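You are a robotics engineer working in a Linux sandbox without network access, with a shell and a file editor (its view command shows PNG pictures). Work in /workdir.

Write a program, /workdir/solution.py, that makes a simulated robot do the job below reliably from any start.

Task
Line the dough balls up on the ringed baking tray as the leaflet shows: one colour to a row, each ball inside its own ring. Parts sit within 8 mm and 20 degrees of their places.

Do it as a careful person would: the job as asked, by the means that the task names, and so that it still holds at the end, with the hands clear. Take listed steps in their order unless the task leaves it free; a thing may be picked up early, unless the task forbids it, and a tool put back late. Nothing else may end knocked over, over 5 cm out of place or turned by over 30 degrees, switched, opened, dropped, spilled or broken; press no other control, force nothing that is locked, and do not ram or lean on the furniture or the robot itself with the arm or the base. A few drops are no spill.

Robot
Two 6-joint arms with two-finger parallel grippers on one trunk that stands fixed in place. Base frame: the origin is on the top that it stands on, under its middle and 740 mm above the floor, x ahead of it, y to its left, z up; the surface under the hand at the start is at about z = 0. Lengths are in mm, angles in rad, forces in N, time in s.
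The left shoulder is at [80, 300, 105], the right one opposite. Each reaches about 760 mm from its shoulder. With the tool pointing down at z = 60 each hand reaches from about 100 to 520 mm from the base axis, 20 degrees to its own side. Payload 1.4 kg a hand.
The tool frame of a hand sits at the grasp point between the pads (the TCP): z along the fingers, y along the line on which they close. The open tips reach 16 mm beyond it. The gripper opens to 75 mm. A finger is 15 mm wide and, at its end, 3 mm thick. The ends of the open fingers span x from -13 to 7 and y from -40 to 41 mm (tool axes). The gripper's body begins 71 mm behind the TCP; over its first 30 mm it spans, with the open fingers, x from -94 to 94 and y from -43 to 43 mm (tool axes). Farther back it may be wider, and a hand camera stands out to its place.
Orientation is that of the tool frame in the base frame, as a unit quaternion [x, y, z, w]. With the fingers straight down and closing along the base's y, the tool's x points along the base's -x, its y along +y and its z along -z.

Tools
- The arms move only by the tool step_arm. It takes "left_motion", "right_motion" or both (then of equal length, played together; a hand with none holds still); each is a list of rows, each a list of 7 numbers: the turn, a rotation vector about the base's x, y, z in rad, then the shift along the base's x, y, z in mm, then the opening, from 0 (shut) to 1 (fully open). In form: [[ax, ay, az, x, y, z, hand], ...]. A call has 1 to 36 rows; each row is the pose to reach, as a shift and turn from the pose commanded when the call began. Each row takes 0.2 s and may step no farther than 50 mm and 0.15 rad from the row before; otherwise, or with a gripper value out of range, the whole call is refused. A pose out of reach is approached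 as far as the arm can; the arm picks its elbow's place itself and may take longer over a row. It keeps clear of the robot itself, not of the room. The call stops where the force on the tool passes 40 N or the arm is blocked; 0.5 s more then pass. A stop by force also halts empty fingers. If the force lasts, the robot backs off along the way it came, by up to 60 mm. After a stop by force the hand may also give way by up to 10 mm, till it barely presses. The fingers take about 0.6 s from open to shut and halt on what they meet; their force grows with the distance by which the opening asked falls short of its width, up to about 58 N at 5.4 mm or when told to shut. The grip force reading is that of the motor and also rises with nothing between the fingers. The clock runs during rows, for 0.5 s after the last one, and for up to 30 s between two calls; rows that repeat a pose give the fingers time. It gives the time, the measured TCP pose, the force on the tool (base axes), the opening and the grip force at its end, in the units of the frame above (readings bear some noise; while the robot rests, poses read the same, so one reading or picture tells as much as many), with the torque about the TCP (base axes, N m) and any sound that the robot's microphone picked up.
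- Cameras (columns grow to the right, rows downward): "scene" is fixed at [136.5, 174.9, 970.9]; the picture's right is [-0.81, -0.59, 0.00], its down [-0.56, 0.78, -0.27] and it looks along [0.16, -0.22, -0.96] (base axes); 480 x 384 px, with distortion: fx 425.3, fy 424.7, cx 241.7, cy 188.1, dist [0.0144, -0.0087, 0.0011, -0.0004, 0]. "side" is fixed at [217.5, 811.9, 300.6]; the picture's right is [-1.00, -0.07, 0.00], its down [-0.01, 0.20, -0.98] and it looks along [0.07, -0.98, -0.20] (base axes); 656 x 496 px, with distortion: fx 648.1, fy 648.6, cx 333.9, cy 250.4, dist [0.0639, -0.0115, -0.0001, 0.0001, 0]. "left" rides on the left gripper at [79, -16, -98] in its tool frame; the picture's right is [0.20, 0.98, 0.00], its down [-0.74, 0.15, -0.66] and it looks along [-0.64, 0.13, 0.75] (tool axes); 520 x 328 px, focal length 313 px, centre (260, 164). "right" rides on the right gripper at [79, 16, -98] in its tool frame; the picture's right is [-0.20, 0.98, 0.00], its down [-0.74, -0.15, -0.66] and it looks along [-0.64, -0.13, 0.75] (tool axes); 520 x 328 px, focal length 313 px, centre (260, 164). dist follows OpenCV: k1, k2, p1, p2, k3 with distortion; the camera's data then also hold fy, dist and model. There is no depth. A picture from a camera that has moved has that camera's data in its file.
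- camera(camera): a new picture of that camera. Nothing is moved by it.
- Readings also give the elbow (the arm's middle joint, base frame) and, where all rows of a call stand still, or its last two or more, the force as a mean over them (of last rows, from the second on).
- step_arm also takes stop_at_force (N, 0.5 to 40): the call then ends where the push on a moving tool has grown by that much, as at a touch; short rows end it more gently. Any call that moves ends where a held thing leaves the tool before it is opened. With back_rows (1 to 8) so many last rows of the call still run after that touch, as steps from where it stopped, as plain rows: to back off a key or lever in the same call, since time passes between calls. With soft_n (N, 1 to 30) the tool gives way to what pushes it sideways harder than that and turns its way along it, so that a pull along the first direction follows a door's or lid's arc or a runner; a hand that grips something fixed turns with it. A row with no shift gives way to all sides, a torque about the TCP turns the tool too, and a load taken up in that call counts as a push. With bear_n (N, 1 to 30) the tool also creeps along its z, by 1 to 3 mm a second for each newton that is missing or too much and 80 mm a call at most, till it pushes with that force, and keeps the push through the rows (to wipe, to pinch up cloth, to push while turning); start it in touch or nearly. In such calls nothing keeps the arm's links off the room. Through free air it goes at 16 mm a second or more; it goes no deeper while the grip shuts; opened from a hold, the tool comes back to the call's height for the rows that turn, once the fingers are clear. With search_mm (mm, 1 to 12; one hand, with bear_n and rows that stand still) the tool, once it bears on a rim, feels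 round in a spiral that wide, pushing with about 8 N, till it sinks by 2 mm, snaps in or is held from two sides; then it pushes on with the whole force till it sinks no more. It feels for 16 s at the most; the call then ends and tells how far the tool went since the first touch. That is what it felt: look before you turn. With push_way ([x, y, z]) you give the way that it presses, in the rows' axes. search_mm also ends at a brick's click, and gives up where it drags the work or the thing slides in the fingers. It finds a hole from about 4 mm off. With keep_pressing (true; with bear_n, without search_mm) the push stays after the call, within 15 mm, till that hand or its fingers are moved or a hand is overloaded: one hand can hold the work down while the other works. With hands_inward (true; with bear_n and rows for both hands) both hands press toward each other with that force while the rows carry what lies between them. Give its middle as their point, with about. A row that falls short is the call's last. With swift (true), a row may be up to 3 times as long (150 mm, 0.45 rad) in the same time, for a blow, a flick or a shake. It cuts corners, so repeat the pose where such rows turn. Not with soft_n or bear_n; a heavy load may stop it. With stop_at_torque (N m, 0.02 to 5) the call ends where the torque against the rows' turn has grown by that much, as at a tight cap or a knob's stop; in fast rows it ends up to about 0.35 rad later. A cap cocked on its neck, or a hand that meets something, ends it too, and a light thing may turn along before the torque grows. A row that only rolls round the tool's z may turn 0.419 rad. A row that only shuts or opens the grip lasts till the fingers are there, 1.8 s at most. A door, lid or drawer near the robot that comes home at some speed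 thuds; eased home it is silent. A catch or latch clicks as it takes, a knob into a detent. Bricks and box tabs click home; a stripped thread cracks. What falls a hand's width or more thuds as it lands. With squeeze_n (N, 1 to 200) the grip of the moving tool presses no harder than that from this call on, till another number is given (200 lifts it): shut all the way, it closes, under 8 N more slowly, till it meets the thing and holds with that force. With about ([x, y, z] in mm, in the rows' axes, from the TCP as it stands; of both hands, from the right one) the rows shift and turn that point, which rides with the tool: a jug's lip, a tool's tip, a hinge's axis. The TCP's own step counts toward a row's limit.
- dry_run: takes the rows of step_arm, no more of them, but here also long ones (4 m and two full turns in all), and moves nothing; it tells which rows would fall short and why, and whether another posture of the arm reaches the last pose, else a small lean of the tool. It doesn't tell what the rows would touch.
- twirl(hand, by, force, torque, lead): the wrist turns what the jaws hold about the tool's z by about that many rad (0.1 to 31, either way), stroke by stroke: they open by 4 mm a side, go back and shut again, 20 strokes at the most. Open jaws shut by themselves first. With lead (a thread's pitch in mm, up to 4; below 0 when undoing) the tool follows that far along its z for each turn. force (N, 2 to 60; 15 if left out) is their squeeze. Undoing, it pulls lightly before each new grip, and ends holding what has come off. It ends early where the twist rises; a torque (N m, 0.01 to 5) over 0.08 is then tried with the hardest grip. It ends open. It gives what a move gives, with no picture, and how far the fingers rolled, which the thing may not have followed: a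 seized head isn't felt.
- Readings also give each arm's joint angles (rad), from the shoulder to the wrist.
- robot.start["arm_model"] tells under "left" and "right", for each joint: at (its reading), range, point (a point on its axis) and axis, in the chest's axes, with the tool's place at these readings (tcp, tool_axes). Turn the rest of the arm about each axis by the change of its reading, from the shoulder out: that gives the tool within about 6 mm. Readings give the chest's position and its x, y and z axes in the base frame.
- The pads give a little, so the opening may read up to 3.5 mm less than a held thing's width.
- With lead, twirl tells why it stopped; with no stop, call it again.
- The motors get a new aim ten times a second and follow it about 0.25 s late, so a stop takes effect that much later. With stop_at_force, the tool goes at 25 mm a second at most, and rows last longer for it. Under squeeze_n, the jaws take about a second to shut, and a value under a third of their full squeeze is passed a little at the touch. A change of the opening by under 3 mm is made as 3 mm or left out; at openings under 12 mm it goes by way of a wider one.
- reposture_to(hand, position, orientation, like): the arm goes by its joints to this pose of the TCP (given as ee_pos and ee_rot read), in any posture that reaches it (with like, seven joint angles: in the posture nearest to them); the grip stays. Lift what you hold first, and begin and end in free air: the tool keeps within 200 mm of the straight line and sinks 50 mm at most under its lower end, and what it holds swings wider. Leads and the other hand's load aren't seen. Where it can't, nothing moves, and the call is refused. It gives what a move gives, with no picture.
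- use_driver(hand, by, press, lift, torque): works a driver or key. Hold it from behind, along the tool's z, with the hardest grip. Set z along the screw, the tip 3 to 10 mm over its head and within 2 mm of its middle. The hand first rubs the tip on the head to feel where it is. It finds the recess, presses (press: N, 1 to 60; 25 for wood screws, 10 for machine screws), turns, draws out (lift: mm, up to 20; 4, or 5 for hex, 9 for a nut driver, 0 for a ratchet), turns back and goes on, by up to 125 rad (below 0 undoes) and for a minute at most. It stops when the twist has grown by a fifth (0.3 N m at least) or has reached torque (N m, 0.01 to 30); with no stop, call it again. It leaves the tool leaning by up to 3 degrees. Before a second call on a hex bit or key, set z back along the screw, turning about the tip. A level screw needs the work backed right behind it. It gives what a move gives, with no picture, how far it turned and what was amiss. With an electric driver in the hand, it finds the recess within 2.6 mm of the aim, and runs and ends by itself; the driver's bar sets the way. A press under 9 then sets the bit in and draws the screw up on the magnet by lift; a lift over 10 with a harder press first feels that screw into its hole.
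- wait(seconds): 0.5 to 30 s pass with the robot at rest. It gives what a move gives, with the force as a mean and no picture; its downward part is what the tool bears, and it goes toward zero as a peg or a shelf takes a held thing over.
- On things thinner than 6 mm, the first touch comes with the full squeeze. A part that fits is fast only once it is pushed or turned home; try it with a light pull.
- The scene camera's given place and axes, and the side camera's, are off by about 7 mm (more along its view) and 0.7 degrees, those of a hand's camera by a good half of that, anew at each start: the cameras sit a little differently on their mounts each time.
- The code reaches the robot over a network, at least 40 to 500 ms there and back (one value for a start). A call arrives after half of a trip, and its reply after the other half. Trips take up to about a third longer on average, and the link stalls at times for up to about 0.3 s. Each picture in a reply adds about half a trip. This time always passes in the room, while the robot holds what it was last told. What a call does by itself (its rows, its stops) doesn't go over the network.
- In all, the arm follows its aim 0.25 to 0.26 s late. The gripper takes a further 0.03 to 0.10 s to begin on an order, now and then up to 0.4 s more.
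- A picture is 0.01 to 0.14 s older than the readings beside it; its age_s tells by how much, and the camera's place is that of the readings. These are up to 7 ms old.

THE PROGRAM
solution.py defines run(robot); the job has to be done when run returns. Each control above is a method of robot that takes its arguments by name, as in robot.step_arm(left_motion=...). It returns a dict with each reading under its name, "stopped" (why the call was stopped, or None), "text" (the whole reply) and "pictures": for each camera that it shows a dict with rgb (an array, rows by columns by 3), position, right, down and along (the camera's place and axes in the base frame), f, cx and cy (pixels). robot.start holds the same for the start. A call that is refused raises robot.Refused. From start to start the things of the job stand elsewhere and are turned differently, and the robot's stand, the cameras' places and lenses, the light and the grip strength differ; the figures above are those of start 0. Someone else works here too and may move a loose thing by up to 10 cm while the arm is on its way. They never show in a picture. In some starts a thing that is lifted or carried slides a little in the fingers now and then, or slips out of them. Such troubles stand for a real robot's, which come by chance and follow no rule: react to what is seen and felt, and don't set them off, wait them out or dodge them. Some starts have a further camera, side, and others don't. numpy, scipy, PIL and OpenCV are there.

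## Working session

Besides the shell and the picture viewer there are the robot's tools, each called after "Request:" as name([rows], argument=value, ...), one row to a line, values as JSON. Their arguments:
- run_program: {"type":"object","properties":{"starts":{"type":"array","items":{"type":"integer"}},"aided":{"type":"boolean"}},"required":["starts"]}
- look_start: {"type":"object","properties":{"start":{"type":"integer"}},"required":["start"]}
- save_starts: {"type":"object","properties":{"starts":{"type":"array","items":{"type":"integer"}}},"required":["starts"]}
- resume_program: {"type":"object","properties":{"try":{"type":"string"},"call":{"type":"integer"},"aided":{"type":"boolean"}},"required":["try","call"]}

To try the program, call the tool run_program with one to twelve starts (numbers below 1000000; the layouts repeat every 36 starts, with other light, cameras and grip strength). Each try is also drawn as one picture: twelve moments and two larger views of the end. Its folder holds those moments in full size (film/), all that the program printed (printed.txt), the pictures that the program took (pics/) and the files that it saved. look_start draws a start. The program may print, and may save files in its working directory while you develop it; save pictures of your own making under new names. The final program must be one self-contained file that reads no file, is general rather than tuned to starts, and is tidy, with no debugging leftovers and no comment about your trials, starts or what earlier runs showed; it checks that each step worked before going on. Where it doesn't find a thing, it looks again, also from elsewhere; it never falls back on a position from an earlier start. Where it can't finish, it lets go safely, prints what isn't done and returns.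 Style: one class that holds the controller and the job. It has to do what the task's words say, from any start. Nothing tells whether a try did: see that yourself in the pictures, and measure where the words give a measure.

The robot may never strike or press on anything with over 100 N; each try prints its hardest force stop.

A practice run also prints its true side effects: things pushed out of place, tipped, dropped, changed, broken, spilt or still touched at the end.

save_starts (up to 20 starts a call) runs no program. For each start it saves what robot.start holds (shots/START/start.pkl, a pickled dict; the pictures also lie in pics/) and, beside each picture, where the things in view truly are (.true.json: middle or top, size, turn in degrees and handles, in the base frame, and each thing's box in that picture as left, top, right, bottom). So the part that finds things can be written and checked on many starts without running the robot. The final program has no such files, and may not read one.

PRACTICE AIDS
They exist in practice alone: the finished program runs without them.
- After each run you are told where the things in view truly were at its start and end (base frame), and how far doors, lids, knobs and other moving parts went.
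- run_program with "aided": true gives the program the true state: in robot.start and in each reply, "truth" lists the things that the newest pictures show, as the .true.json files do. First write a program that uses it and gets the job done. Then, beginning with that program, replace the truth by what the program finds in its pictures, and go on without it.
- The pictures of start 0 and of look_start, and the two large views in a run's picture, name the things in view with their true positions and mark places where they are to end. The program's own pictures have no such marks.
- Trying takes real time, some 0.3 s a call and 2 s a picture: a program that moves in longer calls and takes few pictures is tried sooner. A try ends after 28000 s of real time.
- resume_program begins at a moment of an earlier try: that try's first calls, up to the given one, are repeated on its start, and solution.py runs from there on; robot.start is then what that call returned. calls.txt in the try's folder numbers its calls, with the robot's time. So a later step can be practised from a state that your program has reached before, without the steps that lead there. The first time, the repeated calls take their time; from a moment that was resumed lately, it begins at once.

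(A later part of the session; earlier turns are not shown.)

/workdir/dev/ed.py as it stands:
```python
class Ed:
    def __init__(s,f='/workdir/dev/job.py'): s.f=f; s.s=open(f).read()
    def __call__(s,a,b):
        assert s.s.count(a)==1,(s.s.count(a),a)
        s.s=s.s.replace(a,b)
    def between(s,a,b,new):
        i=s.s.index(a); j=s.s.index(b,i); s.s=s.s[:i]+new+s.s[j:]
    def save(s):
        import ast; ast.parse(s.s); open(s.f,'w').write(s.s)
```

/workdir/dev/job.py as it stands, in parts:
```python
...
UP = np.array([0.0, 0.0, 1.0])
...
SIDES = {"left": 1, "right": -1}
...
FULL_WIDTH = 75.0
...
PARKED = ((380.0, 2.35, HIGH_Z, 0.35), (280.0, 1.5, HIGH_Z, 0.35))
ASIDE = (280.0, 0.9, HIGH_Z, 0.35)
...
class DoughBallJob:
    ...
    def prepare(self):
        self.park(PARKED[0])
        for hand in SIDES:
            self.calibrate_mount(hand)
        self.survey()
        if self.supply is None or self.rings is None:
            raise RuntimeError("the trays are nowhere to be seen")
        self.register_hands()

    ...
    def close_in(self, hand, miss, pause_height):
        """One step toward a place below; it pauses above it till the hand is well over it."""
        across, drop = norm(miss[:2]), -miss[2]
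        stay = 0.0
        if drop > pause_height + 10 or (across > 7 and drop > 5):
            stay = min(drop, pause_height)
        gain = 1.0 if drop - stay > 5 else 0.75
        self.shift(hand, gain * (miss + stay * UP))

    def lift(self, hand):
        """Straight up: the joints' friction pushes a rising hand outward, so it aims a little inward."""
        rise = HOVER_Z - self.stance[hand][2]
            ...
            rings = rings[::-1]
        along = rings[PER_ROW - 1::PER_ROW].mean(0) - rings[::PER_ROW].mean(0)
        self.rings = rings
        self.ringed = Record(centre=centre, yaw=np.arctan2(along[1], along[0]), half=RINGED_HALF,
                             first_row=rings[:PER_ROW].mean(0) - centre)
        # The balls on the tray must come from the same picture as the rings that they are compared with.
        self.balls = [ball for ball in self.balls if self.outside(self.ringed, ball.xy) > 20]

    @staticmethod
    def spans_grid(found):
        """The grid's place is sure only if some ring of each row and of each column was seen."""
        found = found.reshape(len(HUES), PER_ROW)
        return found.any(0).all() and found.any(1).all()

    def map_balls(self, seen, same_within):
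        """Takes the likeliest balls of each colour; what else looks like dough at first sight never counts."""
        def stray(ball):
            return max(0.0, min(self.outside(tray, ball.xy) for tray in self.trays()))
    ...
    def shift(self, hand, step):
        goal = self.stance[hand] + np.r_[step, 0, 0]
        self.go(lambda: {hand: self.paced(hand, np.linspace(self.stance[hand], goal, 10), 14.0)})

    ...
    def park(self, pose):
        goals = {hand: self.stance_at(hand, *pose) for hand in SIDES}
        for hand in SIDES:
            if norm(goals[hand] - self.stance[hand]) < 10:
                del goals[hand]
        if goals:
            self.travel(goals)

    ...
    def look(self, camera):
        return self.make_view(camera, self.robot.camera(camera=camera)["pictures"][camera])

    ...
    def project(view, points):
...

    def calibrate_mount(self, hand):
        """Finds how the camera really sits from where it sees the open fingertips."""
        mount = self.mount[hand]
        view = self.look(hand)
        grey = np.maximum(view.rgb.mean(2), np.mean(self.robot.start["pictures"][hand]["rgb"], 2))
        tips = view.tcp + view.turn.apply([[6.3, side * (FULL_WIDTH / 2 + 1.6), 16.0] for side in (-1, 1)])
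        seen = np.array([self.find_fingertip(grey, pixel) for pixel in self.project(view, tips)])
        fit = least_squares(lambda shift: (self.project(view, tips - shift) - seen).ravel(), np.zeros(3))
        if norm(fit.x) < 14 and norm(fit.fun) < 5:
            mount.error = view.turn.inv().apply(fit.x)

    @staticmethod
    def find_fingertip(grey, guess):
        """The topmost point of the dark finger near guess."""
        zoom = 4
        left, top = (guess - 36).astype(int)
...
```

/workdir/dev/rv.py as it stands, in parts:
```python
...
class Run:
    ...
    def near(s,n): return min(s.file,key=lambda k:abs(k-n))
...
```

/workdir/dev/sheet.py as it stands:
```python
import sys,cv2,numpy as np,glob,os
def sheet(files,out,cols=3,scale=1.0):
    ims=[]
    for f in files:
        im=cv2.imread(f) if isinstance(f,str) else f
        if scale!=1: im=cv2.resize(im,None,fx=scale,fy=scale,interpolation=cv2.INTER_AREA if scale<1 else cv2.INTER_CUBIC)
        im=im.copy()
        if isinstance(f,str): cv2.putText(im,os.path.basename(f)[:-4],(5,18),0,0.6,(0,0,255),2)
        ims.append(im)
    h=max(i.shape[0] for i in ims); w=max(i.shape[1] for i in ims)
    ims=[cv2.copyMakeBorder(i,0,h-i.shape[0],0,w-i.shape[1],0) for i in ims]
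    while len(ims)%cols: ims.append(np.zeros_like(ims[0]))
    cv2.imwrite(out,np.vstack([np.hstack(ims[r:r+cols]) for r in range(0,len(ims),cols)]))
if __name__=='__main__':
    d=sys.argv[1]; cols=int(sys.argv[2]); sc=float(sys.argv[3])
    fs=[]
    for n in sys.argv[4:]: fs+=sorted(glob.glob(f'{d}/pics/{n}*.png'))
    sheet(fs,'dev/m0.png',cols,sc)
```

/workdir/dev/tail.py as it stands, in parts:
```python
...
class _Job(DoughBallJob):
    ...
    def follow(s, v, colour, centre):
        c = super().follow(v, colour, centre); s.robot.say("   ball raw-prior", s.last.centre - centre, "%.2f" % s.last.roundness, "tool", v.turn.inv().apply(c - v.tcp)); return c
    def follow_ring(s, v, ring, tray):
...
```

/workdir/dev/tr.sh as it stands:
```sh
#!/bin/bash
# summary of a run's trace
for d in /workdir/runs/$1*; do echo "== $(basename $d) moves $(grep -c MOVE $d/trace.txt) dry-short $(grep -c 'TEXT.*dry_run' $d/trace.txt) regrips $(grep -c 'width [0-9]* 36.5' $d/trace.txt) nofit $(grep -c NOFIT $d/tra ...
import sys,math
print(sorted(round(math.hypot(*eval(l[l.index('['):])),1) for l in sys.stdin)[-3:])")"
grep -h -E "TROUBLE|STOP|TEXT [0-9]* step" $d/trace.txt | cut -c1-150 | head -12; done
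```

View /workdir/dev/m0.png

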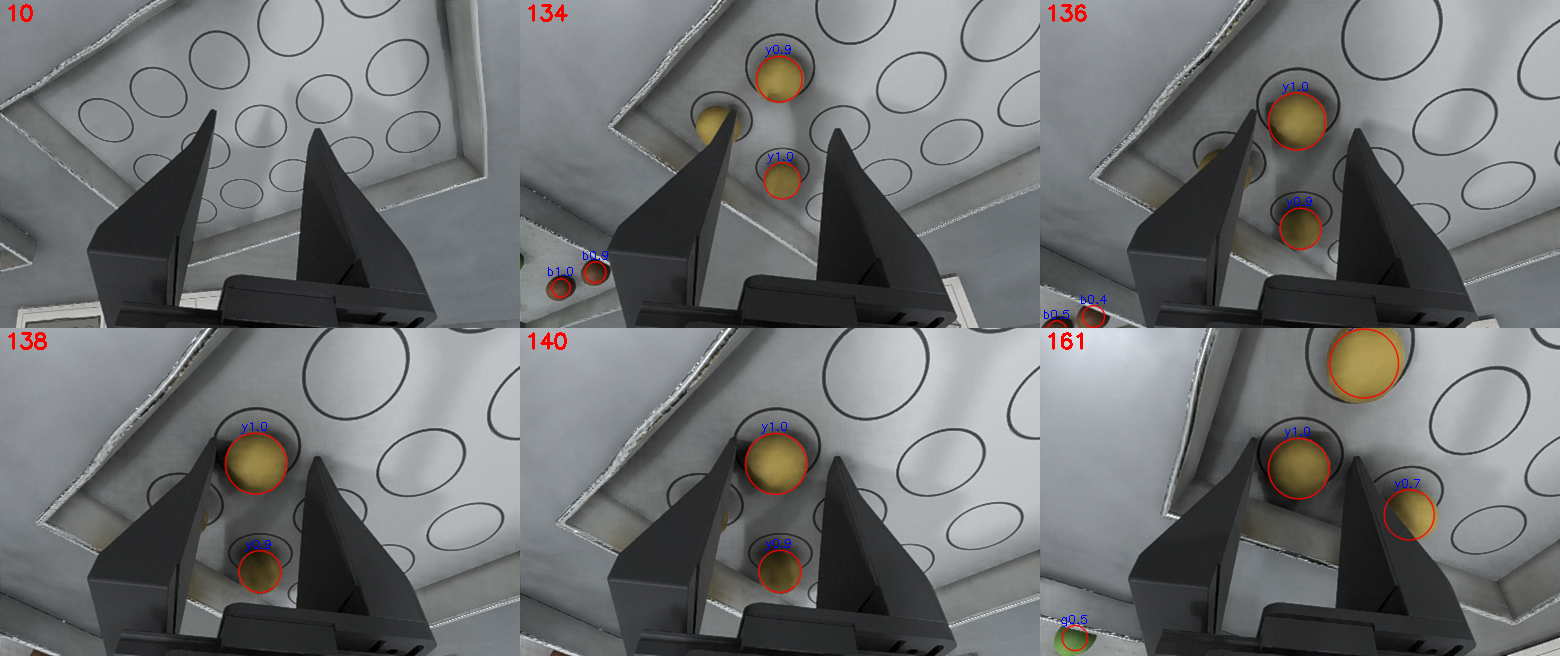

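```bash
cd /workdir; cat > dev/q.py <<'E'
from rv import *
import os
ims=[]
for d in sorted(glob.glob('runs/02[2-4]_*')):
    R=Run(os.path.basename(d)); J=R.J
    for hand in SIDES:
        J.mount[hand].error=np.zeros(3)
        n=[l[0] for l in R.cams if l[2]['camera']==hand][0]
        view=R.view(n)
        g0=np.mean(R.start["pictures"][hand]["rgb"], 2)
        grey = np.maximum(view.rgb.mean(2), g0)
        tips = view.tcp + view.turn.apply([[6.3, side * (FULL_WIDTH / 2 + 1.6), 16.0] for side in (-1, 1)])
        pr=J.project(view,tips)
        seen = np.array([J.find_fingertip(grey, pixel) for pixel in pr])
        fit = least_squares(lambda shift: (J.project(view, tips - shift) - seen).ravel(), np.zeros(3))
        e=view.turn.inv().apply(fit.x)
        print(os.path.basename(d),hand,e,'%.1f'%norm(e),'res %.1f'%norm(fit.fun),(seen-pr).ravel(), R.start[hand+'_grip_width'])
        if 'start25' in d:
            for g in (view.rgb.mean(2),g0,grey):
                im=cv2.cvtColor(np.clip(g,0,255).astype(np.uint8),8)
                for p in seen: cv2.circle(im,tuple(p.astype(int)),2,(0,0,255),-1)
                for p in pr: cv2.circle(im,tuple(p.astype(int)),2,(255,0,0),-1)
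                ims.append(im)
sheet(ims,'dev/m0.png',3,1.0)
E
python3 dev/q.py
```

```text
022_start1 left [ 5.74 -0.73  0.27] 5.8 res 0.2 [ 1.4  12.25 -3.26 10.89] 74.9
022_start1 right [ 6.67 -2.49 -2.19] 7.4 res 0.0 [11.66  7.77  5.14  9.75] 74.9
022_start2 left [-5.06  6.64  0.15] 8.3 res 1.1 [-16.53 -14.33  -9.99 -10.75] 74.9
022_start2 right [-0.47 -0.67 -2.65] 2.8 res 0.2 [ 2.27 -4.39  0.21 -4.63] 74.9
022_start3 left [2.14 0.68 2.29] 3.2 res 0.7 [-2.93  6.56 -2.31  7.17] 75.0
022_start3 right [-0.66  2.76  0.84] 3.0 res 0.2 [-6.82  1.07 -6.46  0.73] 75.0
022_start5 left [ 2.22 -2.03  0.45] 3.0 res 0.6 [4.69 5.55 2.49 5.68] 75.0
022_start5 right [-4.17  2.91 -0.64] 5.1 res 0.7 [-9.63 -7.74 -7.7  -7.87] 75.0
023_start10 left [-1.84  1.09  7.71] 8.0 res 0.4 [-7.09  6.02  3.1   6.63] 75.0
023_start10 right [ 0.92  0.74 -5.02] 5.2 res 0.3 [ 1.51 -4.82 -4.25 -3.65] 75.0
023_start11 left [3.27 0.16 2.04] 3.9 res 0.1 [-1.6   9.24 -2.17  8.34] 74.9
023_start11 right [2.45 3.07 4.68] 6.1 res 0.2 [-6.67 11.67 -4.99 12.58] 74.9
023_start14 left [-3.78  6.52  2.08] 7.8 res 0.6 [-17.56  -7.99  -9.69  -7.08] 75.0
023_start14 right [0.01 2.96 2.72] 4.0 res 0.4 [-7.6   5.02 -6.01  4.51] 75.0
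023_start19 left [-1.07 -0.14  8.42] 8.5 res 0.1 [-4.16  8.77  5.63  9.64] 75.1
023_start19 right [ 1.92  3.44 -8.01] 8.9 res 0.0 [ -1.67  -5.56 -11.91  -4.14] 75.1
023_start3 left [2.18 0.64 2.2 ] 3.2 res 0.8 [-2.77  6.55 -2.3   7.15] 75.0
023_start3 right [-0.66  2.76  0.84] 3.0 res 0.2 [-6.82  1.09 -6.46  0.75] 75.0
023_start7 left [-0.78  1.04  2.21] 2.6 res 0.0 [-3.81  0.67 -0.5   1.14] 74.9
023_start7 right [ 6.23 -2.   -3.25] 7.3 res 0.0 [10.77  5.86  3.44  7.71] 74.9
024_start0 left [ 1.21  2.1  -1.66] 2.9 res 0.1 [-4.36 -0.36 -6.23 -0.85] 75.1
024_start0 right [-3.74 -2.03  2.78] 5.1 res 0.4 [-0.25 -3.61  6.52 -5.78] 75.1
024_start14 left [-3.77  6.51  2.05] 7.8 res 0.6 [-17.52  -7.98  -9.69  -7.07] 75.0
024_start14 right [0.01 2.97 2.72] 4.0 res 0.4 [-7.61  5.03 -6.02  4.51] 75.0
024_start19 left [-1.07 -0.14  8.42] 8.5 res 0.1 [-4.16  8.77  5.63  9.64] 75.1
024_start19 right [ 1.92  3.44 -8.01] 8.9 res 0.0 [ -1.67  -5.56 -11.91  -4.14] 75.1
024_start25 left [  7.26  -3.84 -12.54] 15.0 res 0.4 [15.38  1.19 -4.1  -1.56] 75.0
024_start25 right [-4.63  1.11  5.65] 7.4 res 0.6 [-9.65 -0.86 -0.02 -1.84] 75.0
024_start30 left [0.84 5.72 3.52] 6.8 res 0.0 [-16.35   3.71 -11.31   4.11] 74.9
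024_start30 right [-1.05 -0.99  5.65] 5.8 res 0.8 [-1.48  5.93  5.54  4.05] 74.9
024_start34 left [-0.89 -1.37  3.13] 3.5 res 0.5 [1.78 3.04 5.3  2.79] 75.0
024_start34 right [-0.73 -4.12  4.59] 6.2 res 0.7 [ 6.02  2.81 13.1   2.99] 75.0
```

View /workdir/dev/m0.png

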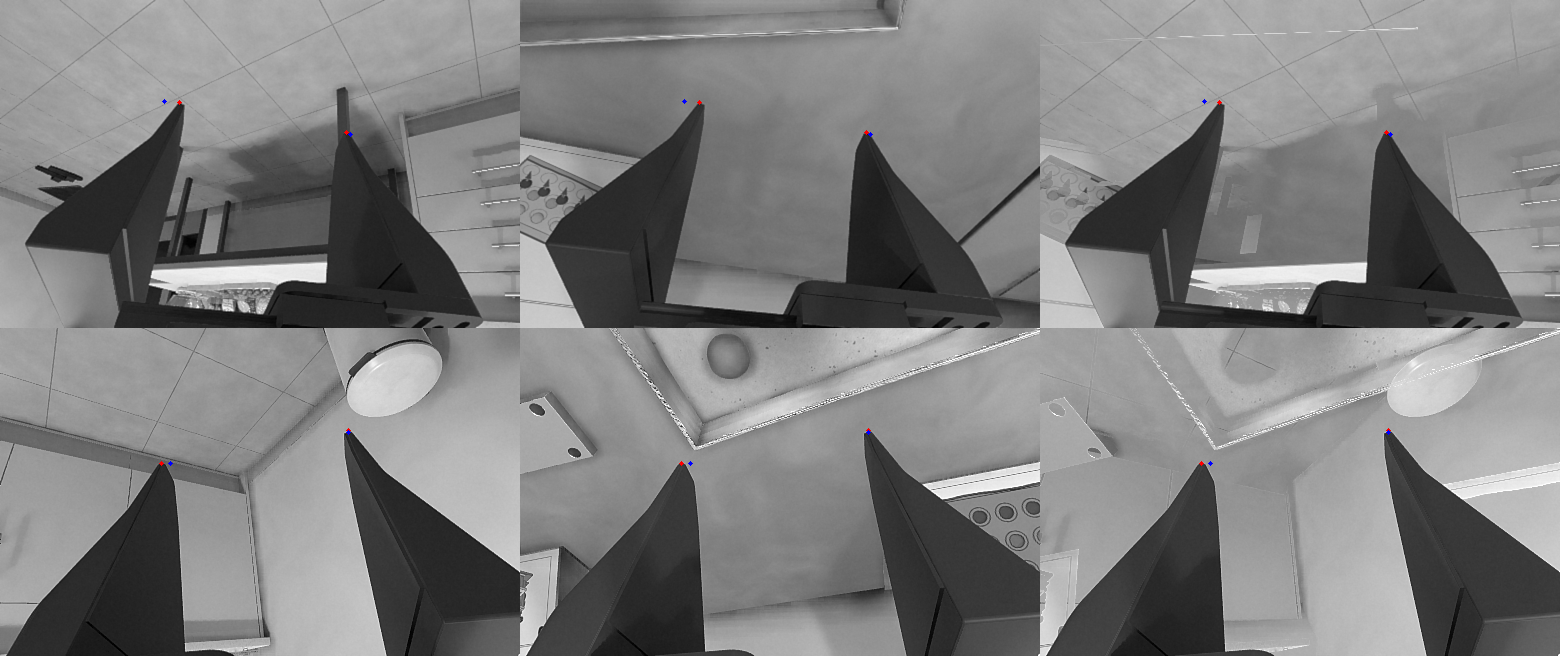

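```bash
cd /workdir; python3 - <<'E'
import glob,re,numpy as np
np.set_printoptions(suppress=True,precision=1,linewidth=200)
for d in sorted(glob.glob('runs/02[2-4]_*')):
    A=[]
    for l in open(d+'/trace.txt'):
        m=re.search(r'miss \d+ (\[.*?\]) at (\[.*?\]) aim-read (\[.*?\])',l)
        if m: A.append(eval(m[1])+eval(m[2])+eval(m[3]))
    if not A: continue
    A=np.array(A); lo=A[A[:,5]<50]
    print(d[5:],len(lo),'lag z',np.percentile(lo[:,8],[0,5,50,100]),'lag xy max %.1f'%np.hypot(lo[:,6],lo[:,7]).max(),'miss/move %.1f'%(len(A)/max(1,open(d+'/trace.txt').read().count('MOVE'))))
E
```

```text
022_start1 43 lag z [-3.5 -3.1 -1.5  1.3] lag xy max 2.9 miss/move 4.2
022_start2 32 lag z [-3.5 -3.2 -1.8  2.6] lag xy max 4.0 miss/move 4.2
022_start3 4 lag z [-1.4 -1.4 -1.   1.3] lag xy max 2.5 miss/move 0.5
022_start5 39 lag z [-3.3 -2.4 -1.4  0.9] lag xy max 3.0 miss/move 4.1
023_start10 32 lag z [-2.6 -2.5 -1.4  1.1] lag xy max 2.6 miss/move 4.2
023_start11 42 lag z [-3.7 -2.7 -1.1  2.3] lag xy max 3.3 miss/move 4.5
023_start3 169 lag z [-7.4 -3.1 -1.2  3.4] lag xy max 16.1 miss/move 4.3
023_start7 45 lag z [-2.5 -2.3 -1.1  3.7] lag xy max 2.2 miss/move 5.2
024_start0 57 lag z [-2.9 -2.7 -1.7  1.9] lag xy max 2.8 miss/move 4.4
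024_start14 85 lag z [-3.6 -2.8 -1.3  4.2] lag xy max 3.9 miss/move 4.7
024_start19 52 lag z [-3.  -2.4 -1.2  2. ] lag xy max 3.4 miss/move 4.3
024_start25 95 lag z [-12.   -8.8  -2.9   4.8] lag xy max 17.6 miss/move 5.5
024_start30 63 lag z [-3.3 -2.8 -1.5  0.8] lag xy max 3.3 miss/move 4.2
024_start34 72 lag z [-3.  -2.7 -1.5  2.5] lag xy max 3.2 miss/move 4.3
```

```bash
cd /workdir; cat > dev/q.py <<'E'
from ed import Ed
rep=Ed()
rep('''        self.park(PARKED[0])
        for hand in SIDES:
            self.calibrate_mount(hand)
''','''        for hand in SIDES:
            self.calibrate_mount(hand)
''')
rep.between('    def calibrate_mount(self, hand):','    @staticmethod\n    def find_fingertip','''    def calibrate_mount(self, hand):
        """Finds how the camera really sits from its view of the open fingertips, which stay dark on any ground."""
        grey = np.mean(self.robot.start["pictures"][hand]["rgb"], 2)
        for pose in (*PARKED, ASIDE):
            self.park(pose)
            view = self.look(hand)
            grey = np.maximum(grey, view.rgb.mean(2))
            tips = view.tcp + view.turn.apply([[6.3, side * (FULL_WIDTH / 2 + 1.6), 16.0] for side in (-1, 1)])
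            seen = np.array([self.find_fingertip(grey, pixel) for pixel in self.project(view, tips)])
            fit = least_squares(lambda shift: (self.project(view, tips - shift) - seen).ravel(), np.zeros(3))
            if norm(fit.x) < 28 and norm(fit.fun) < 3:
                self.mount[hand].error = view.turn.inv().apply(fit.x)
                return

''')
rep('''        self.shift(hand, gain * (miss + stay * UP))
''','''        self.shift(hand, gain * (miss + stay * UP))
        if self.reading[f"{hand}_ee_pos"][2] - self.stance[hand][2] > 5.5:
            raise RuntimeError("the fingers rest on something")
''')
rep.save()
E
python3 dev/q.py; cat dev/job.py dev/tail.py > solution.py; python3 -c "import solution"; grep -n "aim-read" runs/023_start3/trace.txt | awk -F'aim-read' '{split($2,a,","); z=a[3]+0; if (z<-4) print}' | cut -c1-140
```

```text
1101:2302.9    miss 1348 [2.6, -2.5, -1.6] at [392.1, 337.6, 19.8] aim-read [10.4, -5.1, -4.7]
1103:2305.0    miss 1350 [2.7, -2.5, -1.8] at [392.6, 337.7, 20.0] aim-read [11.8, -7.1, -6.1]
1105:2307.0    miss 1352 [2.0, -2.1, -1.1] at [392.7, 337.2, 19.9] aim-read [13.7, -8.4, -7.4]
```

Request:
run_program(starts=[25,3,9,13,16,18,21,22])

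```text
start 25: the program ran to its end; ended at 880 s after 679 calls; force stops 0; side effects: none; picture: runs/025_start25/film.png
truly, at the start (base frame, mm): ringed baking tray middle [301.0, 195.0, 14.0], turned -75.0 degrees; chilled dough ball middle [195.0, -216.0, 16.0], turned -4.0 degrees; chilled dough ball middle [307.0, -145.0, 16.0], turned 93.0 degrees; chilled dough ball middle [259.0, -273.0, 16.0], turned 139.0 degrees; chilled dough ball middle [317.0, -266.0, 16.0], turned -128.0 degrees; chilled dough ball middle [250.0, -211.0, 16.0], turned -83.0 degrees; chilled dough ball middle [387.0, -321.0, 16.0], turned 6.0 degrees; chilled dough ball middle [313.0, -205.0, 16.0], turned -151.0 degrees; chilled dough ball middle [326.0, -327.0, 16.0], turned -101.0 degrees; chilled dough ball middle [243.0, -150.0, 16.0], turned -164.0 degrees; chilled dough ball middle [206.0, -340.0, 16.0], turned -102.0 degrees; chilled dough ball middle [203.0, -281.0, 16.0], turned -80.0 degrees; chilled dough ball middle [268.0, -336.0, 16.0], turned -60.0 degrees; chilled dough ball middle [370.0, -198.0, 16.0], turned -10.0 degrees; chilled dough ball middle [188.0, -156.0, 16.0], turned -176.0 degrees; chilled dough ball middle [363.0, -135.0, 16.0], turned -36.0 degrees
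truly, at the end (base frame, mm): ringed baking tray middle [301.0, 195.0, 14.0], turned -75.0 degrees; chilled dough ball middle [332.0, 311.0, 16.0], turned -174.0 degrees; chilled dough ball middle [360.0, 211.0, 16.0], turned 172.0 degrees; chilled dough ball middle [386.0, 109.0, 16.0], turned 104.0 degrees; chilled dough ball middle [373.0, 161.0, 16.0], turned 40.0 degrees; chilled dough ball middle [348.0, 261.0, 16.0], turned -102.0 degrees; chilled dough ball middle [317.0, 143.0, 16.0], turned -27.0 degrees; chilled dough ball middle [329.0, 94.0, 16.0], turned 151.0 degrees; chilled dough ball middle [288.0, 245.0, 16.0], turned 73.0 degrees; chilled dough ball middle [305.0, 194.0, 16.0], turned -119.0 degrees; chilled dough ball middle [273.0, 296.0, 16.0], turned -45.0 degrees; chilled dough ball middle [272.0, 78.0, 16.0], turned -95.0 degrees; chilled dough ball middle [228.0, 231.0, 16.0], turned 86.0 degrees; chilled dough ball middle [242.0, 180.0, 16.0], turned 117.0 degrees; chilled dough ball middle [216.0, 282.0, 16.0], turned -97.0 degrees; chilled dough ball middle [257.0, 129.0, 16.0], turned -92.0 degrees
Looking again: the brown ball is no longer under the hand.
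Done: each ball lies in a ring of its colour's row.

start 3: the program ran to its end; ended at 753 s after 461 calls; force stops 0; side effects: none; picture: runs/025_start3/film.png
truly, at the start (base frame, mm): ringed baking tray middle [313.0, 395.0, 14.0], turned 144.0 degrees; chilled dough ball middle [170.0, -61.0, 16.0], turned -1.0 degrees; chilled dough ball middle [277.0, 17.0, 16.0], turned 96.0 degrees; chilled dough ball middle [237.0, -114.0, 16.0], turned 143.0 degrees; chilled dough ball middle [294.0, -104.0, 16.0], turned -125.0 degrees; chilled dough ball middle [224.0, -52.0, 16.0], turned -79.0 degrees; chilled dough ball middle [367.0, -154.0, 16.0], turned 9.0 degrees; chilled dough ball middle [287.0, -42.0, 16.0], turned -148.0 degrees; chilled dough ball middle [307.0, -163.0, 16.0], turned -98.0 degrees; chilled dough ball middle [213.0, 8.0, 16.0], turned -160.0 degrees; chilled dough ball middle [188.0, -184.0, 16.0], turned -98.0 degrees; chilled dough ball middle [181.0, -125.0, 16.0], turned -76.0 degrees; chilled dough ball middle [249.0, -176.0, 16.0], turned -57.0 degrees; chilled dough ball middle [343.0, -32.0, 16.0], turned -6.0 degrees; chilled dough ball middle [158.0, -1.0, 16.0], turned -173.0 degrees; chilled dough ball middle [332.0, 30.0, 16.0], turned -33.0 degrees
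truly, at the end (base frame, mm): ringed baking tray middle [313.0, 395.0, 14.0], turned 144.0 degrees; chilled dough ball middle [348.0, 445.0, 16.0], turned 95.0 degrees; chilled dough ball middle [390.0, 412.0, 16.0], turned 165.0 degrees; chilled dough ball middle [433.0, 384.0, 17.0], turned 149.0 degrees; chilled dough ball middle [266.0, 503.0, 16.0], turned 28.0 degrees; chilled dough ball middle [304.0, 473.0, 16.0], turned 16.0 degrees; chilled dough ball middle [394.0, 333.0, 16.0], turned 122.0 degrees; chilled dough ball middle [313.0, 397.0, 16.0], turned -73.0 degrees; chilled dough ball middle [227.0, 455.0, 16.0], turned 14.0 degrees; chilled dough ball middle [269.0, 424.0, 16.0], turned -72.0 degrees; chilled dough ball middle [353.0, 366.0, 16.0], turned -7.0 degrees; chilled dough ball middle [234.0, 376.0, 16.0], turned 70.0 degrees; chilled dough ball middle [194.0, 407.0, 16.0], turned 37.0 degrees; chilled dough ball middle [360.0, 288.0, 16.0], turned 94.0 degrees; chilled dough ball middle [277.0, 348.0, 16.0], turned -92.0 degrees; chilled dough ball middle [321.0, 317.0, 16.0], turned 14.0 degrees
Done: each ball lies in a ring of its colour's row.

start 9: the program ran to its end; ended at 590 s after 428 calls; force stops 0; side effects: none; picture: runs/025_start9/film.png
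truly, at the start (base frame, mm): ringed baking tray middle [264.0, 77.0, 14.0], turned 22.0 degrees; chilled dough ball middle [224.0, -277.0, 16.0], turned 9.0 degrees; chilled dough ball middle [316.0, -181.0, 16.0], turned 106.0 degrees; chilled dough ball middle [299.0, -317.0, 16.0], turned 153.0 degrees; chilled dough ball middle [354.0, -297.0, 16.0], turned -115.0 degrees; chilled dough ball middle [276.0, -259.0, 16.0], turned -69.0 degrees; chilled dough ball middle [434.0, -334.0, 16.0], turned 19.0 degrees; chilled dough ball middle [336.0, -238.0, 16.0], turned -138.0 degrees; chilled dough ball middle [377.0, -354.0, 16.0], turned -88.0 degrees; chilled dough ball middle [254.0, -201.0, 16.0], turned -150.0 degrees; chilled dough ball middle [264.0, -395.0, 16.0], turned -88.0 degrees; chilled dough ball middle [246.0, -338.0, 16.0], turned -66.0 degrees; chilled dough ball middle [322.0, -376.0, 16.0], turned -46.0 degrees; chilled dough ball middle [390.0, -218.0, 16.0], turned 4.0 degrees; chilled dough ball middle [202.0, -220.0, 16.0], turned -163.0 degrees; chilled dough ball middle [368.0, -159.0, 16.0], turned -23.0 degrees
truly, at the end (base frame, mm): ringed baking tray middle [264.0, 77.0, 14.0], turned 22.0 degrees; chilled dough ball middle [239.0, 4.0, 16.0], turned 63.0 degrees; chilled dough ball middle [190.0, -18.0, 16.0], turned 147.0 degrees; chilled dough ball middle [287.0, 23.0, 16.0], turned -166.0 degrees; chilled dough ball middle [336.0, 42.0, 16.0], turned -139.0 degrees; chilled dough ball middle [385.0, 60.0, 16.0], turned 56.0 degrees; chilled dough ball middle [216.0, 59.0, 16.0], turned 111.0 degrees; chilled dough ball middle [360.0, 115.0, 16.0], turned -42.0 degrees; chilled dough ball middle [311.0, 97.0, 16.0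], turned 73.0 degrees; chilled dough ball middle [168.0, 38.0, 16.0], turned -104.0 degrees; chilled dough ball middle [265.0, 77.0, 16.0], turned -77.0 degrees; chilled dough ball middle [288.0, 152.0, 16.0], turned -19.0 degrees; chilled dough ball middle [240.0, 132.0, 16.0], turned 112.0 degrees; chilled dough ball middle [193.0, 114.0, 16.0], turned -13.0 degrees; chilled dough ball middle [145.0, 93.0, 16.0], turned -128.0 degrees; chilled dough ball middle [336.0, 171.0, 16.0], turned 15.0 degrees
Done: each ball lies in a ring of its colour's row.

start 13: the program ran to its end; ended at 405 s after 324 calls; force stops 0; side effects: none; picture: runs/025_start13/film.png
truly, at the start (base frame, mm): ringed baking tray middle [254.0, 538.0, 14.0], turned 72.0 degrees; chilled dough ball middle [253.0, 187.0, 16.0], turned -17.0 degrees; chilled dough ball middle [378.0, 231.0, 16.0], turned 80.0 degrees; chilled dough ball middle [302.0, 117.0, 16.0], turned 126.0 degrees; chilled dough ball middle [360.0, 110.0, 16.0], turned -141.0 degrees; chilled dough ball middle [307.0, 179.0, 16.0], turned -96.0 degrees; chilled dough ball middle [415.0, 41.0, 16.0], turned -7.0 degrees; chilled dough ball middle [370.0, 171.0, 16.0], turned -164.0 degrees; chilled dough ball middle [355.0, 50.0, 16.0], turned -114.0 degrees; chilled dough ball middle [313.0, 241.0, 16.0], turned -177.0 degrees; chilled dough ball middle [236.0, 63.0, 16.0], turned -115.0 degrees; chilled dough ball middle [245.0, 121.0, 16.0], turned -93.0 degrees; chilled dough ball middle [296.0, 54.0, 16.0], turned -73.0 degrees; chilled dough ball middle [427.0, 165.0, 16.0], turned -23.0 degrees; chilled dough ball middle [259.0, 247.0, 16.0], turned 171.0 degrees; chilled dough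 ball middle [434.0, 228.0, 16.0], turned -49.0 degrees
truly, at the end (base frame, mm): ringed baking tray middle [254.0, 538.0, 14.0], turned 72.0 degrees; chilled dough ball middle [296.0, 470.0, 16.0], turned 49.0 degrees; chilled dough ball middle [344.0, 617.0, 16.0], turned 140.0 degrees; chilled dough ball middle [312.0, 518.0, 16.0], turned -156.0 degrees; chilled dough ball middle [281.0, 420.0, 16.0], turned -79.0 degrees; chilled dough ball middle [326.0, 568.0, 16.0], turned -24.0 degrees; chilled dough ball middle [286.0, 636.0, 16.0], turned 85.0 degrees; chilled dough ball middle [270.0, 588.0, 16.0], turned -89.0 degrees; chilled dough ball middle [223.0, 439.0, 16.0], turned -51.0 degrees; chilled dough ball middle [254.0, 538.0, 16.0], turned -114.0 degrees; chilled dough ball middle [239.0, 489.0, 16.0], turned 2.0 degrees; chilled dough ball middle [212.0, 605.0, 16.0], turned 14.0 degrees; chilled dough ball middle [230.0, 655.0, 16.0], turned 19.0 degrees; chilled dough ball middle [165.0, 456.0, 16.0], turned 56.0 degrees; chilled dough ball middle [182.0, 508.0, 16.0], turned -114.0 degrees; chilled dough ball middle [196.0, 556.0, 16.0], turned 24.0 degrees
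Done: each ball lies in a ring of its colour's row.

start 16: the program ran to its end; ended at 574 s after 443 calls; force stops 0; side effects: none; picture: runs/025_start16/film.png
truly, at the start (base frame, mm): ringed baking tray middle [344.0, 321.0, 14.0], turned 70.0 degrees; chilled dough ball middle [236.0, -17.0, 16.0], turned -35.0 degrees; chilled dough ball middle [369.0, -14.0, 16.0], turned 61.0 degrees; chilled dough ball middle [261.0, -99.0, 16.0], turned 108.0 degrees; chilled dough ball middle [314.0, -123.0, 16.0], turned -159.0 degrees; chilled dough ball middle [286.0, -41.0, 16.0], turned -114.0 degrees; chilled dough ball middle [346.0, -206.0, 16.0], turned -25.0 degrees; chilled dough ball middle [343.0, -68.0, 16.0], turned 177.0 degrees; chilled dough ball middle [291.0, -179.0, 16.0], turned -133.0 degrees; chilled dough ball middle [311.0, 15.0, 16.0], turned 165.0 degrees; chilled dough ball middle [182.0, -129.0, 16.0], turned -133.0 degrees; chilled dough ball middle [209.0, -77.0, 16.0], turned -111.0 degrees; chilled dough ball middle [236.0, -157.0, 16.0], turned -91.0 degrees; chilled dough ball middle [395.0, -92.0, 16.0], turned -41.0 degrees; chilled dough ball middle [261.0, 39.0, 16.0], turned 153.0 degrees; chilled dough ball middle [421.0, -34.0, 16.0], turned -67.0 degrees
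truly, at the end (base frame, mm): ringed baking tray middle [344.0, 321.0, 14.0], turned 70.0 degrees; chilled dough ball middle [418.0, 349.0, 16.0], turned 32.0 degrees; chilled dough ball middle [401.0, 301.0, 16.0], turned -178.0 degrees; chilled dough ball middle [436.0, 399.0, 16.0], turned 131.0 degrees; chilled dough ball middle [365.0, 203.0, 16.0], turned -59.0 degrees; chilled dough ball middle [383.0, 253.0, 16.0], turned -66.0 degrees; chilled dough ball middle [380.0, 420.0, 16.0], turned 113.0 degrees; chilled dough ball middle [344.0, 321.0, 16.0], turned 162.0 degrees; chilled dough ball middle [308.0, 224.0, 16.0], turned -36.0 degrees; chilled dough ball middle [362.0, 370.0, 16.0], turned -134.0 degrees; chilled dough ball middle [327.0, 273.0, 16.0], turned -159.0 degrees; chilled dough ball middle [289.0, 344.0, 16.0], turned -69.0 degrees; chilled dough ball middle [322.0, 440.0, 16.0], turned -67.0 degrees; chilled dough ball middle [270.0, 293.0, 16.0], turned 44.0 degrees; chilled dough ball middle [306.0, 392.0, 16.0], turned -137.0 degrees; chilled dough ball middle [250.0, 245.0, 16.0], turned 104.0 degrees
Done: each ball lies in a ring of its colour's row.

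start 18: the program ran to its end; ended at 665 s after 527 calls; force stops 0; side effects: none; picture: runs/025_start18/film.png
truly, at the start (base frame, mm): ringed baking tray middle [326.0, 247.0, 14.0], turned -44.0 degrees; chilled dough ball middle [230.0, -76.0, 16.0], turned -14.0 degrees; chilled dough ball middle [352.0, -24.0, 16.0], turned 83.0 degrees; chilled dough ball middle [284.0, -143.0, 16.0], turned 130.0 degrees; chilled dough ball middle [342.0, -145.0, 16.0], turned -138.0 degrees; chilled dough ball middle [285.0, -80.0, 16.0], turned -92.0 degrees; chilled dough ball middle [401.0, -211.0, 16.0], turned -4.0 degrees; chilled dough ball middle [348.0, -84.0, 16.0], turned -161.0 degrees; chilled dough ball middle [340.0, -206.0, 16.0], turned -111.0 degrees; chilled dough ball middle [287.0, -18.0, 16.0], turned -173.0 degrees; chilled dough ball middle [220.0, -200.0, 16.0], turned -111.0 degrees; chilled dough ball middle [227.0, -141.0, 16.0], turned -89.0 degrees; chilled dough ball middle [282.0, -206.0, 16.0], turned -69.0 degrees; chilled dough ball middle [405.0, -87.0, 16.0], turned -19.0 degrees; chilled dough ball middle [232.0, -15.0, 16.0], turned 174.0 degrees; chilled dough ball middle [408.0, -24.0, 16.0], turned -46.0 degrees
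truly, at the end (base frame, mm): ringed baking tray middle [326.0, 247.0, 14.0], turned -44.0 degrees; chilled dough ball middle [333.0, 326.0, 16.0], turned 59.0 degrees; chilled dough ball middle [405.0, 254.0, 16.0], turned 31.0 degrees; chilled dough ball middle [444.0, 218.0, 16.0], turned -173.0 degrees; chilled dough ball middle [294.0, 361.0, 16.0], turned -24.0 degrees; chilled dough ball middle [371.0, 289.0, 16.0], turned 39.0 degrees; chilled dough ball middle [363.0, 211.0, 16.0], turned 88.0 degrees; chilled dough ball middle [326.0, 247.0, 16.0], turned -26.0 degrees; chilled dough ball middle [399.0, 176.0, 16.0], turned -116.0 degrees; chilled dough ball middle [288.0, 284.0, 16.0], turned -104.0 degrees; chilled dough ball middle [253.0, 319.0, 16.0], turned 11.0 degrees; chilled dough ball middle [247.0, 242.0, 16.0], turned -65.0 degrees; chilled dough ball middle [358.0, 133.0, 16.0], turned -26.0 degrees; chilled dough ball middle [209.0, 277.0, 16.0], turned 34.0 degrees; chilled dough ball middle [285.0, 204.0, 16.0], turned -147.0 degrees; chilled dough ball middle [321.0, 169.0, 16.0], turned -30.0 degrees
Looking again: the brown ball is no longer under the hand.
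Done: each ball lies in a ring of its colour's row.

start 21: the program ran to its end; ended at 451 s after 337 calls; force stops 0; side effects: none; picture: runs/025_start21/film.png
truly, at the start (base frame, mm): ringed baking tray middle [309.0, 500.0, 14.0], turned -61.0 degrees; chilled dough ball middle [151.0, 87.0, 16.0], turned -21.0 degrees; chilled dough ball middle [278.0, 124.0, 16.0], turned 76.0 degrees; chilled dough ball middle [196.0, 14.0, 16.0], turned 123.0 degrees; chilled dough ball middle [253.0, 4.0, 16.0], turned -145.0 degrees; chilled dough ball middle [205.0, 76.0, 16.0], turned -99.0 degrees; chilled dough ball middle [304.0, -68.0, 16.0], turned -11.0 degrees; chilled dough ball middle [267.0, 64.0, 16.0], turned -168.0 degrees; chilled dough ball middle [245.0, -56.0, 16.0], turned -118.0 degrees; chilled dough ball middle [215.0, 137.0, 16.0], turned 180.0 degrees; chilled dough ball middle [126.0, -35.0, 16.0], turned -118.0 degrees; chilled dough ball middle [140.0, 22.0, 16.0], turned -96.0 degrees; chilled dough ball middle [186.0, -48.0, 16.0], turned -76.0 degrees; chilled dough ball middle [324.0, 55.0, 16.0], turned -26.0 degrees; chilled dough ball middle [161.0, 147.0, 16.0], turned 167.0 degrees; chilled dough ball middle [334.0, 117.0, 16.0], turned -53.0 degrees
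truly, at the end (base frame, mm): ringed baking tray middle [309.0, 500.0, 14.0], turned -61.0 degrees; chilled dough ball middle [312.0, 622.0, 16.0], turned 160.0 degrees; chilled dough ball middle [413.0, 439.0, 16.0], turned 177.0 degrees; chilled dough ball middle [390.0, 485.0, 16.0], turned -139.0 degrees; chilled dough ball middle [338.0, 574.0, 16.0], turned -40.0 degrees; chilled dough ball middle [363.0, 530.0, 16.0], turned -1.0 degrees; chilled dough ball middle [361.0, 407.0, 16.0], turned 34.0 degrees; chilled dough ball middle [285.0, 546.0, 16.0], turned -69.0 degrees; chilled dough ball middle [260.0, 591.0, 16.0], turned 4.0 degrees; chilled dough ball middle [336.0, 454.0, 16.0], turned -102.0 degrees; chilled dough ball middle [311.0, 500.0, 16.0], turned 2.0 degrees; chilled dough ball middle [307.0, 380.0, 16.0], turned -62.0 degrees; chilled dough ball middle [258.0, 471.0, 16.0], turned 36.0 degrees; chilled dough ball middle [232.0, 516.0, 16.0], turned 71.0 degrees; chilled dough ball middle [208.0, 564.0, 16.0], turned -32.0 degrees; chilled dough ball middle [282.0, 425.0, 16.0], turned 12.0 degrees
Done: each ball lies in a ring of its colour's row.

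start 22: the program ran to its end; ended at 548 s after 329 calls; force stops 0; side effects: none; picture: runs/025_start22/film.png
truly, at the start (base frame, mm): ringed baking tray middle [350.0, 367.0, 14.0], turned -100.0 degrees; chilled dough ball middle [174.0, 59.0, 16.0], turned -18.0 degrees; chilled dough ball middle [300.0, 102.0, 16.0], turned 79.0 degrees; chilled dough ball middle [223.0, -12.0, 16.0], turned 126.0 degrees; chilled dough ball middle [280.0, -18.0, 16.0], turned -142.0 degrees; chilled dough ball middle [229.0, 51.0, 16.0], turned -96.0 degrees; chilled dough ball middle [335.0, -88.0, 16.0], turned -8.0 degrees; chilled dough ball middle [291.0, 42.0, 16.0], turned -165.0 degrees; chilled dough ball middle [275.0, -79.0, 16.0], turned -115.0 degrees; chilled dough ball middle [236.0, 112.0, 16.0], turned -178.0 degrees; chilled dough ball middle [155.0, -64.0, 16.0], turned -115.0 degrees; chilled dough ball middle [166.0, -6.0, 16.0], turned -94.0 degrees; chilled dough ball middle [216.0, -74.0, 16.0], turned -74.0 degrees; chilled dough ball middle [348.0, 35.0, 16.0], turned -24.0 degrees; chilled dough ball middle [181.0, 120.0, 16.0], turned 170.0 degrees; chilled dough ball middle [356.0, 98.0, 16.0], turned -50.0 degrees
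truly, at the end (base frame, mm): ringed baking tray middle [350.0, 367.0, 14.0], turned -100.0 degrees; chilled dough ball middle [401.0, 307.0, 16.0], turned 49.0 degrees; chilled dough ball middle [410.0, 356.0, 16.0], turned 129.0 degrees; chilled dough ball middle [428.0, 460.0, 16.0], turned -109.0 degrees; chilled dough ball middle [393.0, 256.0, 16.0], turned -54.0 degrees; chilled dough ball middle [420.0, 409.0, 16.0], turned -23.0 degrees; chilled dough ball middle [333.0, 264.0, 16.0], turned -13.0 degrees; chilled dough ball middle [361.0, 420.0, 16.0], turned -94.0 degrees; chilled dough ball middle [369.0, 470.0, 16.0], turned -78.0 degrees; chilled dough ball middle [343.0, 316.0, 16.0], turned -127.0 degrees; chilled dough ball middle [348.0, 368.0, 16.0], turned -26.0 degrees; chilled dough ball middle [280.0, 325.0, 16.0], turned -15.0 degrees; chilled dough ball middle [274.0, 277.0, 16.0], turned -27.0 degrees; chilled dough ball middle [308.0, 481.0, 16.0], turned 58.0 degrees; chilled dough ball middle [300.0, 431.0, 16.0], turned -104.0 degrees; chilled dough ball middle [289.0, 378.0, 16.0], turned 3.0 degrees
Done: each ball lies in a ring of its colour's row.
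```

```bash
cd /workdir; dev/tr.sh 025 | cut -c1-150; grep -n "MOVE.*yellow\|END True dev\|SURVEY" runs/025_start3/trace.txt | cut -c1-150 | sed -n '3,14p;$p'; for s in 25 18; do grep -B4 -A1 TROUBLE runs/025_start$s/trace.txt | cut -c1-150; done
```

```text
== 025_start13 moves 15 dry-short 0 regrips 0 nofit 0 worstdev [1.7, 1.8, 1.8]
== 025_start16 moves 20 dry-short 0 regrips 0 nofit 0 worstdev [3.3, 3.8, 4.8]
== 025_start18 moves 23 dry-short 0 regrips 2 nofit 0 worstdev [3.8, 4.0, 4.0]
 515.8 TROUBLE 413 the brown ball is no longer under the hand
== 025_start21 moves 15 dry-short 0 regrips 1 nofit 0 worstdev [2.1, 2.6, 2.7]
== 025_start22 moves 15 dry-short 0 regrips 0 nofit 0 worstdev [2.3, 2.6, 2.7]
== 025_start25 moves 30 dry-short 0 regrips 3 nofit 0 worstdev [2.8, 2.9, 6.7]
 732.8 TROUBLE 566 the brown ball is no longer under the hand
== 025_start3 moves 20 dry-short 0 regrips 0 nofit 0 worstdev [3.8, 4.3, 10.5]
== 025_start9 moves 19 dry-short 0 regrips 0 nofit 0 worstdev [2.3, 2.3, 2.7]
9:  44.8 MOVE left yellow [220.4, -55.2] r 389.8 [0.0, 0.0] -> [307.4, 468.8] r 299.5 [0.0, 0.0] ring 1 cost 0.0
34:  86.3   END True dev [-2.2, -1.0]
35:  86.3 MOVE left yellow [166.2, -63.3] r 378.6 [0.0, 0.0] -> [349.2, 438.2] r 320.5 [0.0, 0.0] ring 2 cost 0.0
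58: 120.8   END True dev [-0.2, 2.0]
59: 120.8 MOVE left yellow [273.7, 13.8] r 357.2 [0.0, 0.0] -> [391.1, 407.5] r 348.1 [0.0, 0.0] ring 3 cost 0.0
84: 155.6   END True dev [-1.5, -0.7]
85: 155.6 MOVE left yellow [232.8, -117.2] r 451.6 [0.0, 105.0] -> [433.0, 376.8] r 380.8 [0.0, 33.0] ring 4 cost 1.2
105: 193.1   END True dev [4.2, -9.6]
106: 193.1 MOVE left yellow [437.2, 367.2] r 383.1 [0.0, -105.0] -> [433.0, 376.8] r 380.8 [0.0, 33.0] ring 4 cost 1.7
130: 232.8   END True dev [1.2, 1.3]
131: 232.8 MOVE left yellow [289.8, -107.1] r 467.5 [0.0, 105.0] -> [265.5, 499.5] r 286.4 [0.0, 50.0] ring 0 cost 2.5
151: 269.2   END True dev [1.6, -1.5]
441: 752.3 SURVEY 15 empty [] ('tray', [314.0, 390.0], -36, 'off', [2.8, 2.3, 1.6, 3.1, 1.8, 1.4, 3.8, 2.1, 2.2, 3.5, 1.5, 1.8, 2.2, 1.6, 1.0])
 727.8    miss 561 [-0.2, 0.1, -4.8] at [281.6, 75.6, 33.2] aim-read [0.7, 1.2, -1.6]
 729.3    held [-3.6, -0.5, 8.9] -> [-3.6, -0.5, 8.7] raw [-2.6, -0.3, 7.5] 0.95
 729.3    ring [277.2, 78.9, 5.6] ypr [2.0, -1.2, -0.9] own 0.53/0.53 found 4.1 vis 2.7 score 0.0
 730.7   width 563 46.0 45.6 N 0.1 z 27.7 F [0.3, 2.5, 0.4] fix [-6.9, 9.7, -3.0]
 732.8 TROUBLE 566 the brown ball is no longer under the hand
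 733.9   width 566 46.0 45.6 N 0.1 z 66.7 F [0.9, -0.1, -1.9] fix [-6.9, 9.7, -3.0]
 510.5    miss 408 [-1.5, 0.3, -16.6] at [355.1, 127.0, 41.5] aim-read [1.8, -1.1, -1.6]
 512.2    held [-3.7, 0.8, 8.3] -> [-3.7, 0.8, 8.0] raw [-3.3, 0.7, 7.5] 0.84
 512.2    ring [359.0, 124.5, 3.9] ypr [0.2, -2.5, 0.1] own 0.55/0.65 found 3.5 vis 3.0 score 0.0
 513.6   width 410 46.0 46.5 N 0.1 z 24.6 F [-1.4, 1.1, 0.7] fix [-6.8, -18.9, 3.8]
 515.8 TROUBLE 413 the brown ball is no longer under the hand
 516.9   width 413 46.0 46.5 N 0.0 z 69.1 F [1.1, 0.2, -1.5] fix [-6.8, -18.9, 3.8]
```

```bash
cd /workdir; cat > dev/q.py <<'E'
from rv import *
ims=[]
def crop(R,n,c=(260,130),h=80):
    n=R.near(n); im=cv2.imread(R.file[n]); im=cv2.resize(im[c[1]-h:c[1]+h,c[0]-h:c[0]+h],None,fx=2.4,fy=2.4,interpolation=cv2.INTER_CUBIC); cv2.putText(im,str(n),(5,20),0,.7,(0,0,255),2); return im
R=Run('025_start3')
import re
L=open(R.d+'/trace.txt').read().split('\n')[84:130]
print('\n'.join(l[:130] for l in L if 'held' in l or 'ball raw' in l or 'width' in l))
ns=sorted({int(m) for l in L for m in re.findall(r'(?:miss|width) (\d+)',l)})
pics=[n for n in R.file if ns[0]<=n<=ns[-1]+4]; print(pics)
ims=[crop(R,n) for n in pics[2:]][:12]
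R=Run('025_start25'); ims+=[crop(R,563),crop(R,566)]
R=Run('025_start18'); ims+=[crop(R,410),crop(R,413)]
sheet(ims,'dev/m0.png',4,1.0)
E
python3 dev/q.py
```

```text
 167.3    ball raw-prior [-0.1, -2.0, -1.8] 0.95 tool [0.2, 3.5, 30.4]
 169.9    ball raw-prior [1.7, -1.2, -0.4] 0.94 tool [-0.5, 1.5, 8.9]
 171.9   width 97 28.5 28.4 N 0.0 z 23.2 F [-0.5, 1.4, -0.6] fix [22.5, 10.6, -0.6]
 173.2   width 97 26.2 25.4 N 0.4 z 22.7 F [-0.3, -1.9, 1.2] fix [22.5, 10.6, -0.6]
 182.3    held [-0.5, 0.0, 8.9] -> [-0.5, 0.6, 6.5] raw [0.5, 0.3, 5.2] 0.92
 185.5    held [-0.5, 0.6, 6.5] -> [-0.5, 0.5, 6.4] raw [0.7, 0.3, 4.9] 0.94
 188.1    held [-0.5, 0.5, 6.4] -> [-0.5, 0.5, 6.5] raw [0.7, 0.3, 5.0] 0.89
 190.6   width 107 46.0 46.4 N 0.1 z 26.0 F [-1.7, -0.4, 1.0] fix [22.5, 10.6, -0.6]
 193.1    ball raw-prior [1.6, -9.4, 1.2] 1.00 tool [-8.8, -7.4, 52.2]
 203.6    ball raw-prior [2.6, 0.5, -2.2] 0.80 tool [0.4, -3.5, 29.7]
 206.2    ball raw-prior [1.0, 2.3, -2.3] 0.72 tool [-4.2, -1.0, 12.8]
 208.3    ball raw-prior [-0.6, 2.0, -1.1] 0.67 tool [-4.6, -1.1, 11.5]
 210.4    ball raw-prior [-0.3, 0.4, 0.1] 0.72 tool [-2.2, -0.4, 9.3]
 212.5   width 123 28.5 28.4 N 0.0 z 19.7 F [-2.6, -2.1, 0.5] fix [-0.3, -3.9, -4.8]
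 213.8   width 123 26.2 25.6 N 0.9 z 19.5 F [-3.4, -0.9, 0.7] fix [-0.3, -3.9, -4.8]
 222.6    held [-2.2, -0.0, 9.3] -> [-2.2, 0.3, 8.2] raw [-1.6, 0.2, 7.5] 1.00
 225.8    held [-2.2, 0.3, 8.2] -> [-2.2, 0.3, 7.9] raw [-2.0, 0.3, 7.6] 0.91
 228.3    held [-2.2, 0.3, 7.9] -> [-2.2, 0.3, 7.7] raw [-2.7, 0.4, 8.3] 0.77
 230.4   width 133 46.0 45.6 N 0.1 z 23.7 F [-2.5, -0.5, 0.3] fix [-0.3, -3.9, -4.8]
 232.8    ball raw-prior [-2.8, 0.7, 3.3] 0.98 tool [-1.1, 0.4, 50.9]
[93, 95, 97, 103, 105, 107, 110, 115, 117, 119, 121, 123, 129, 131, 133, 136]
```

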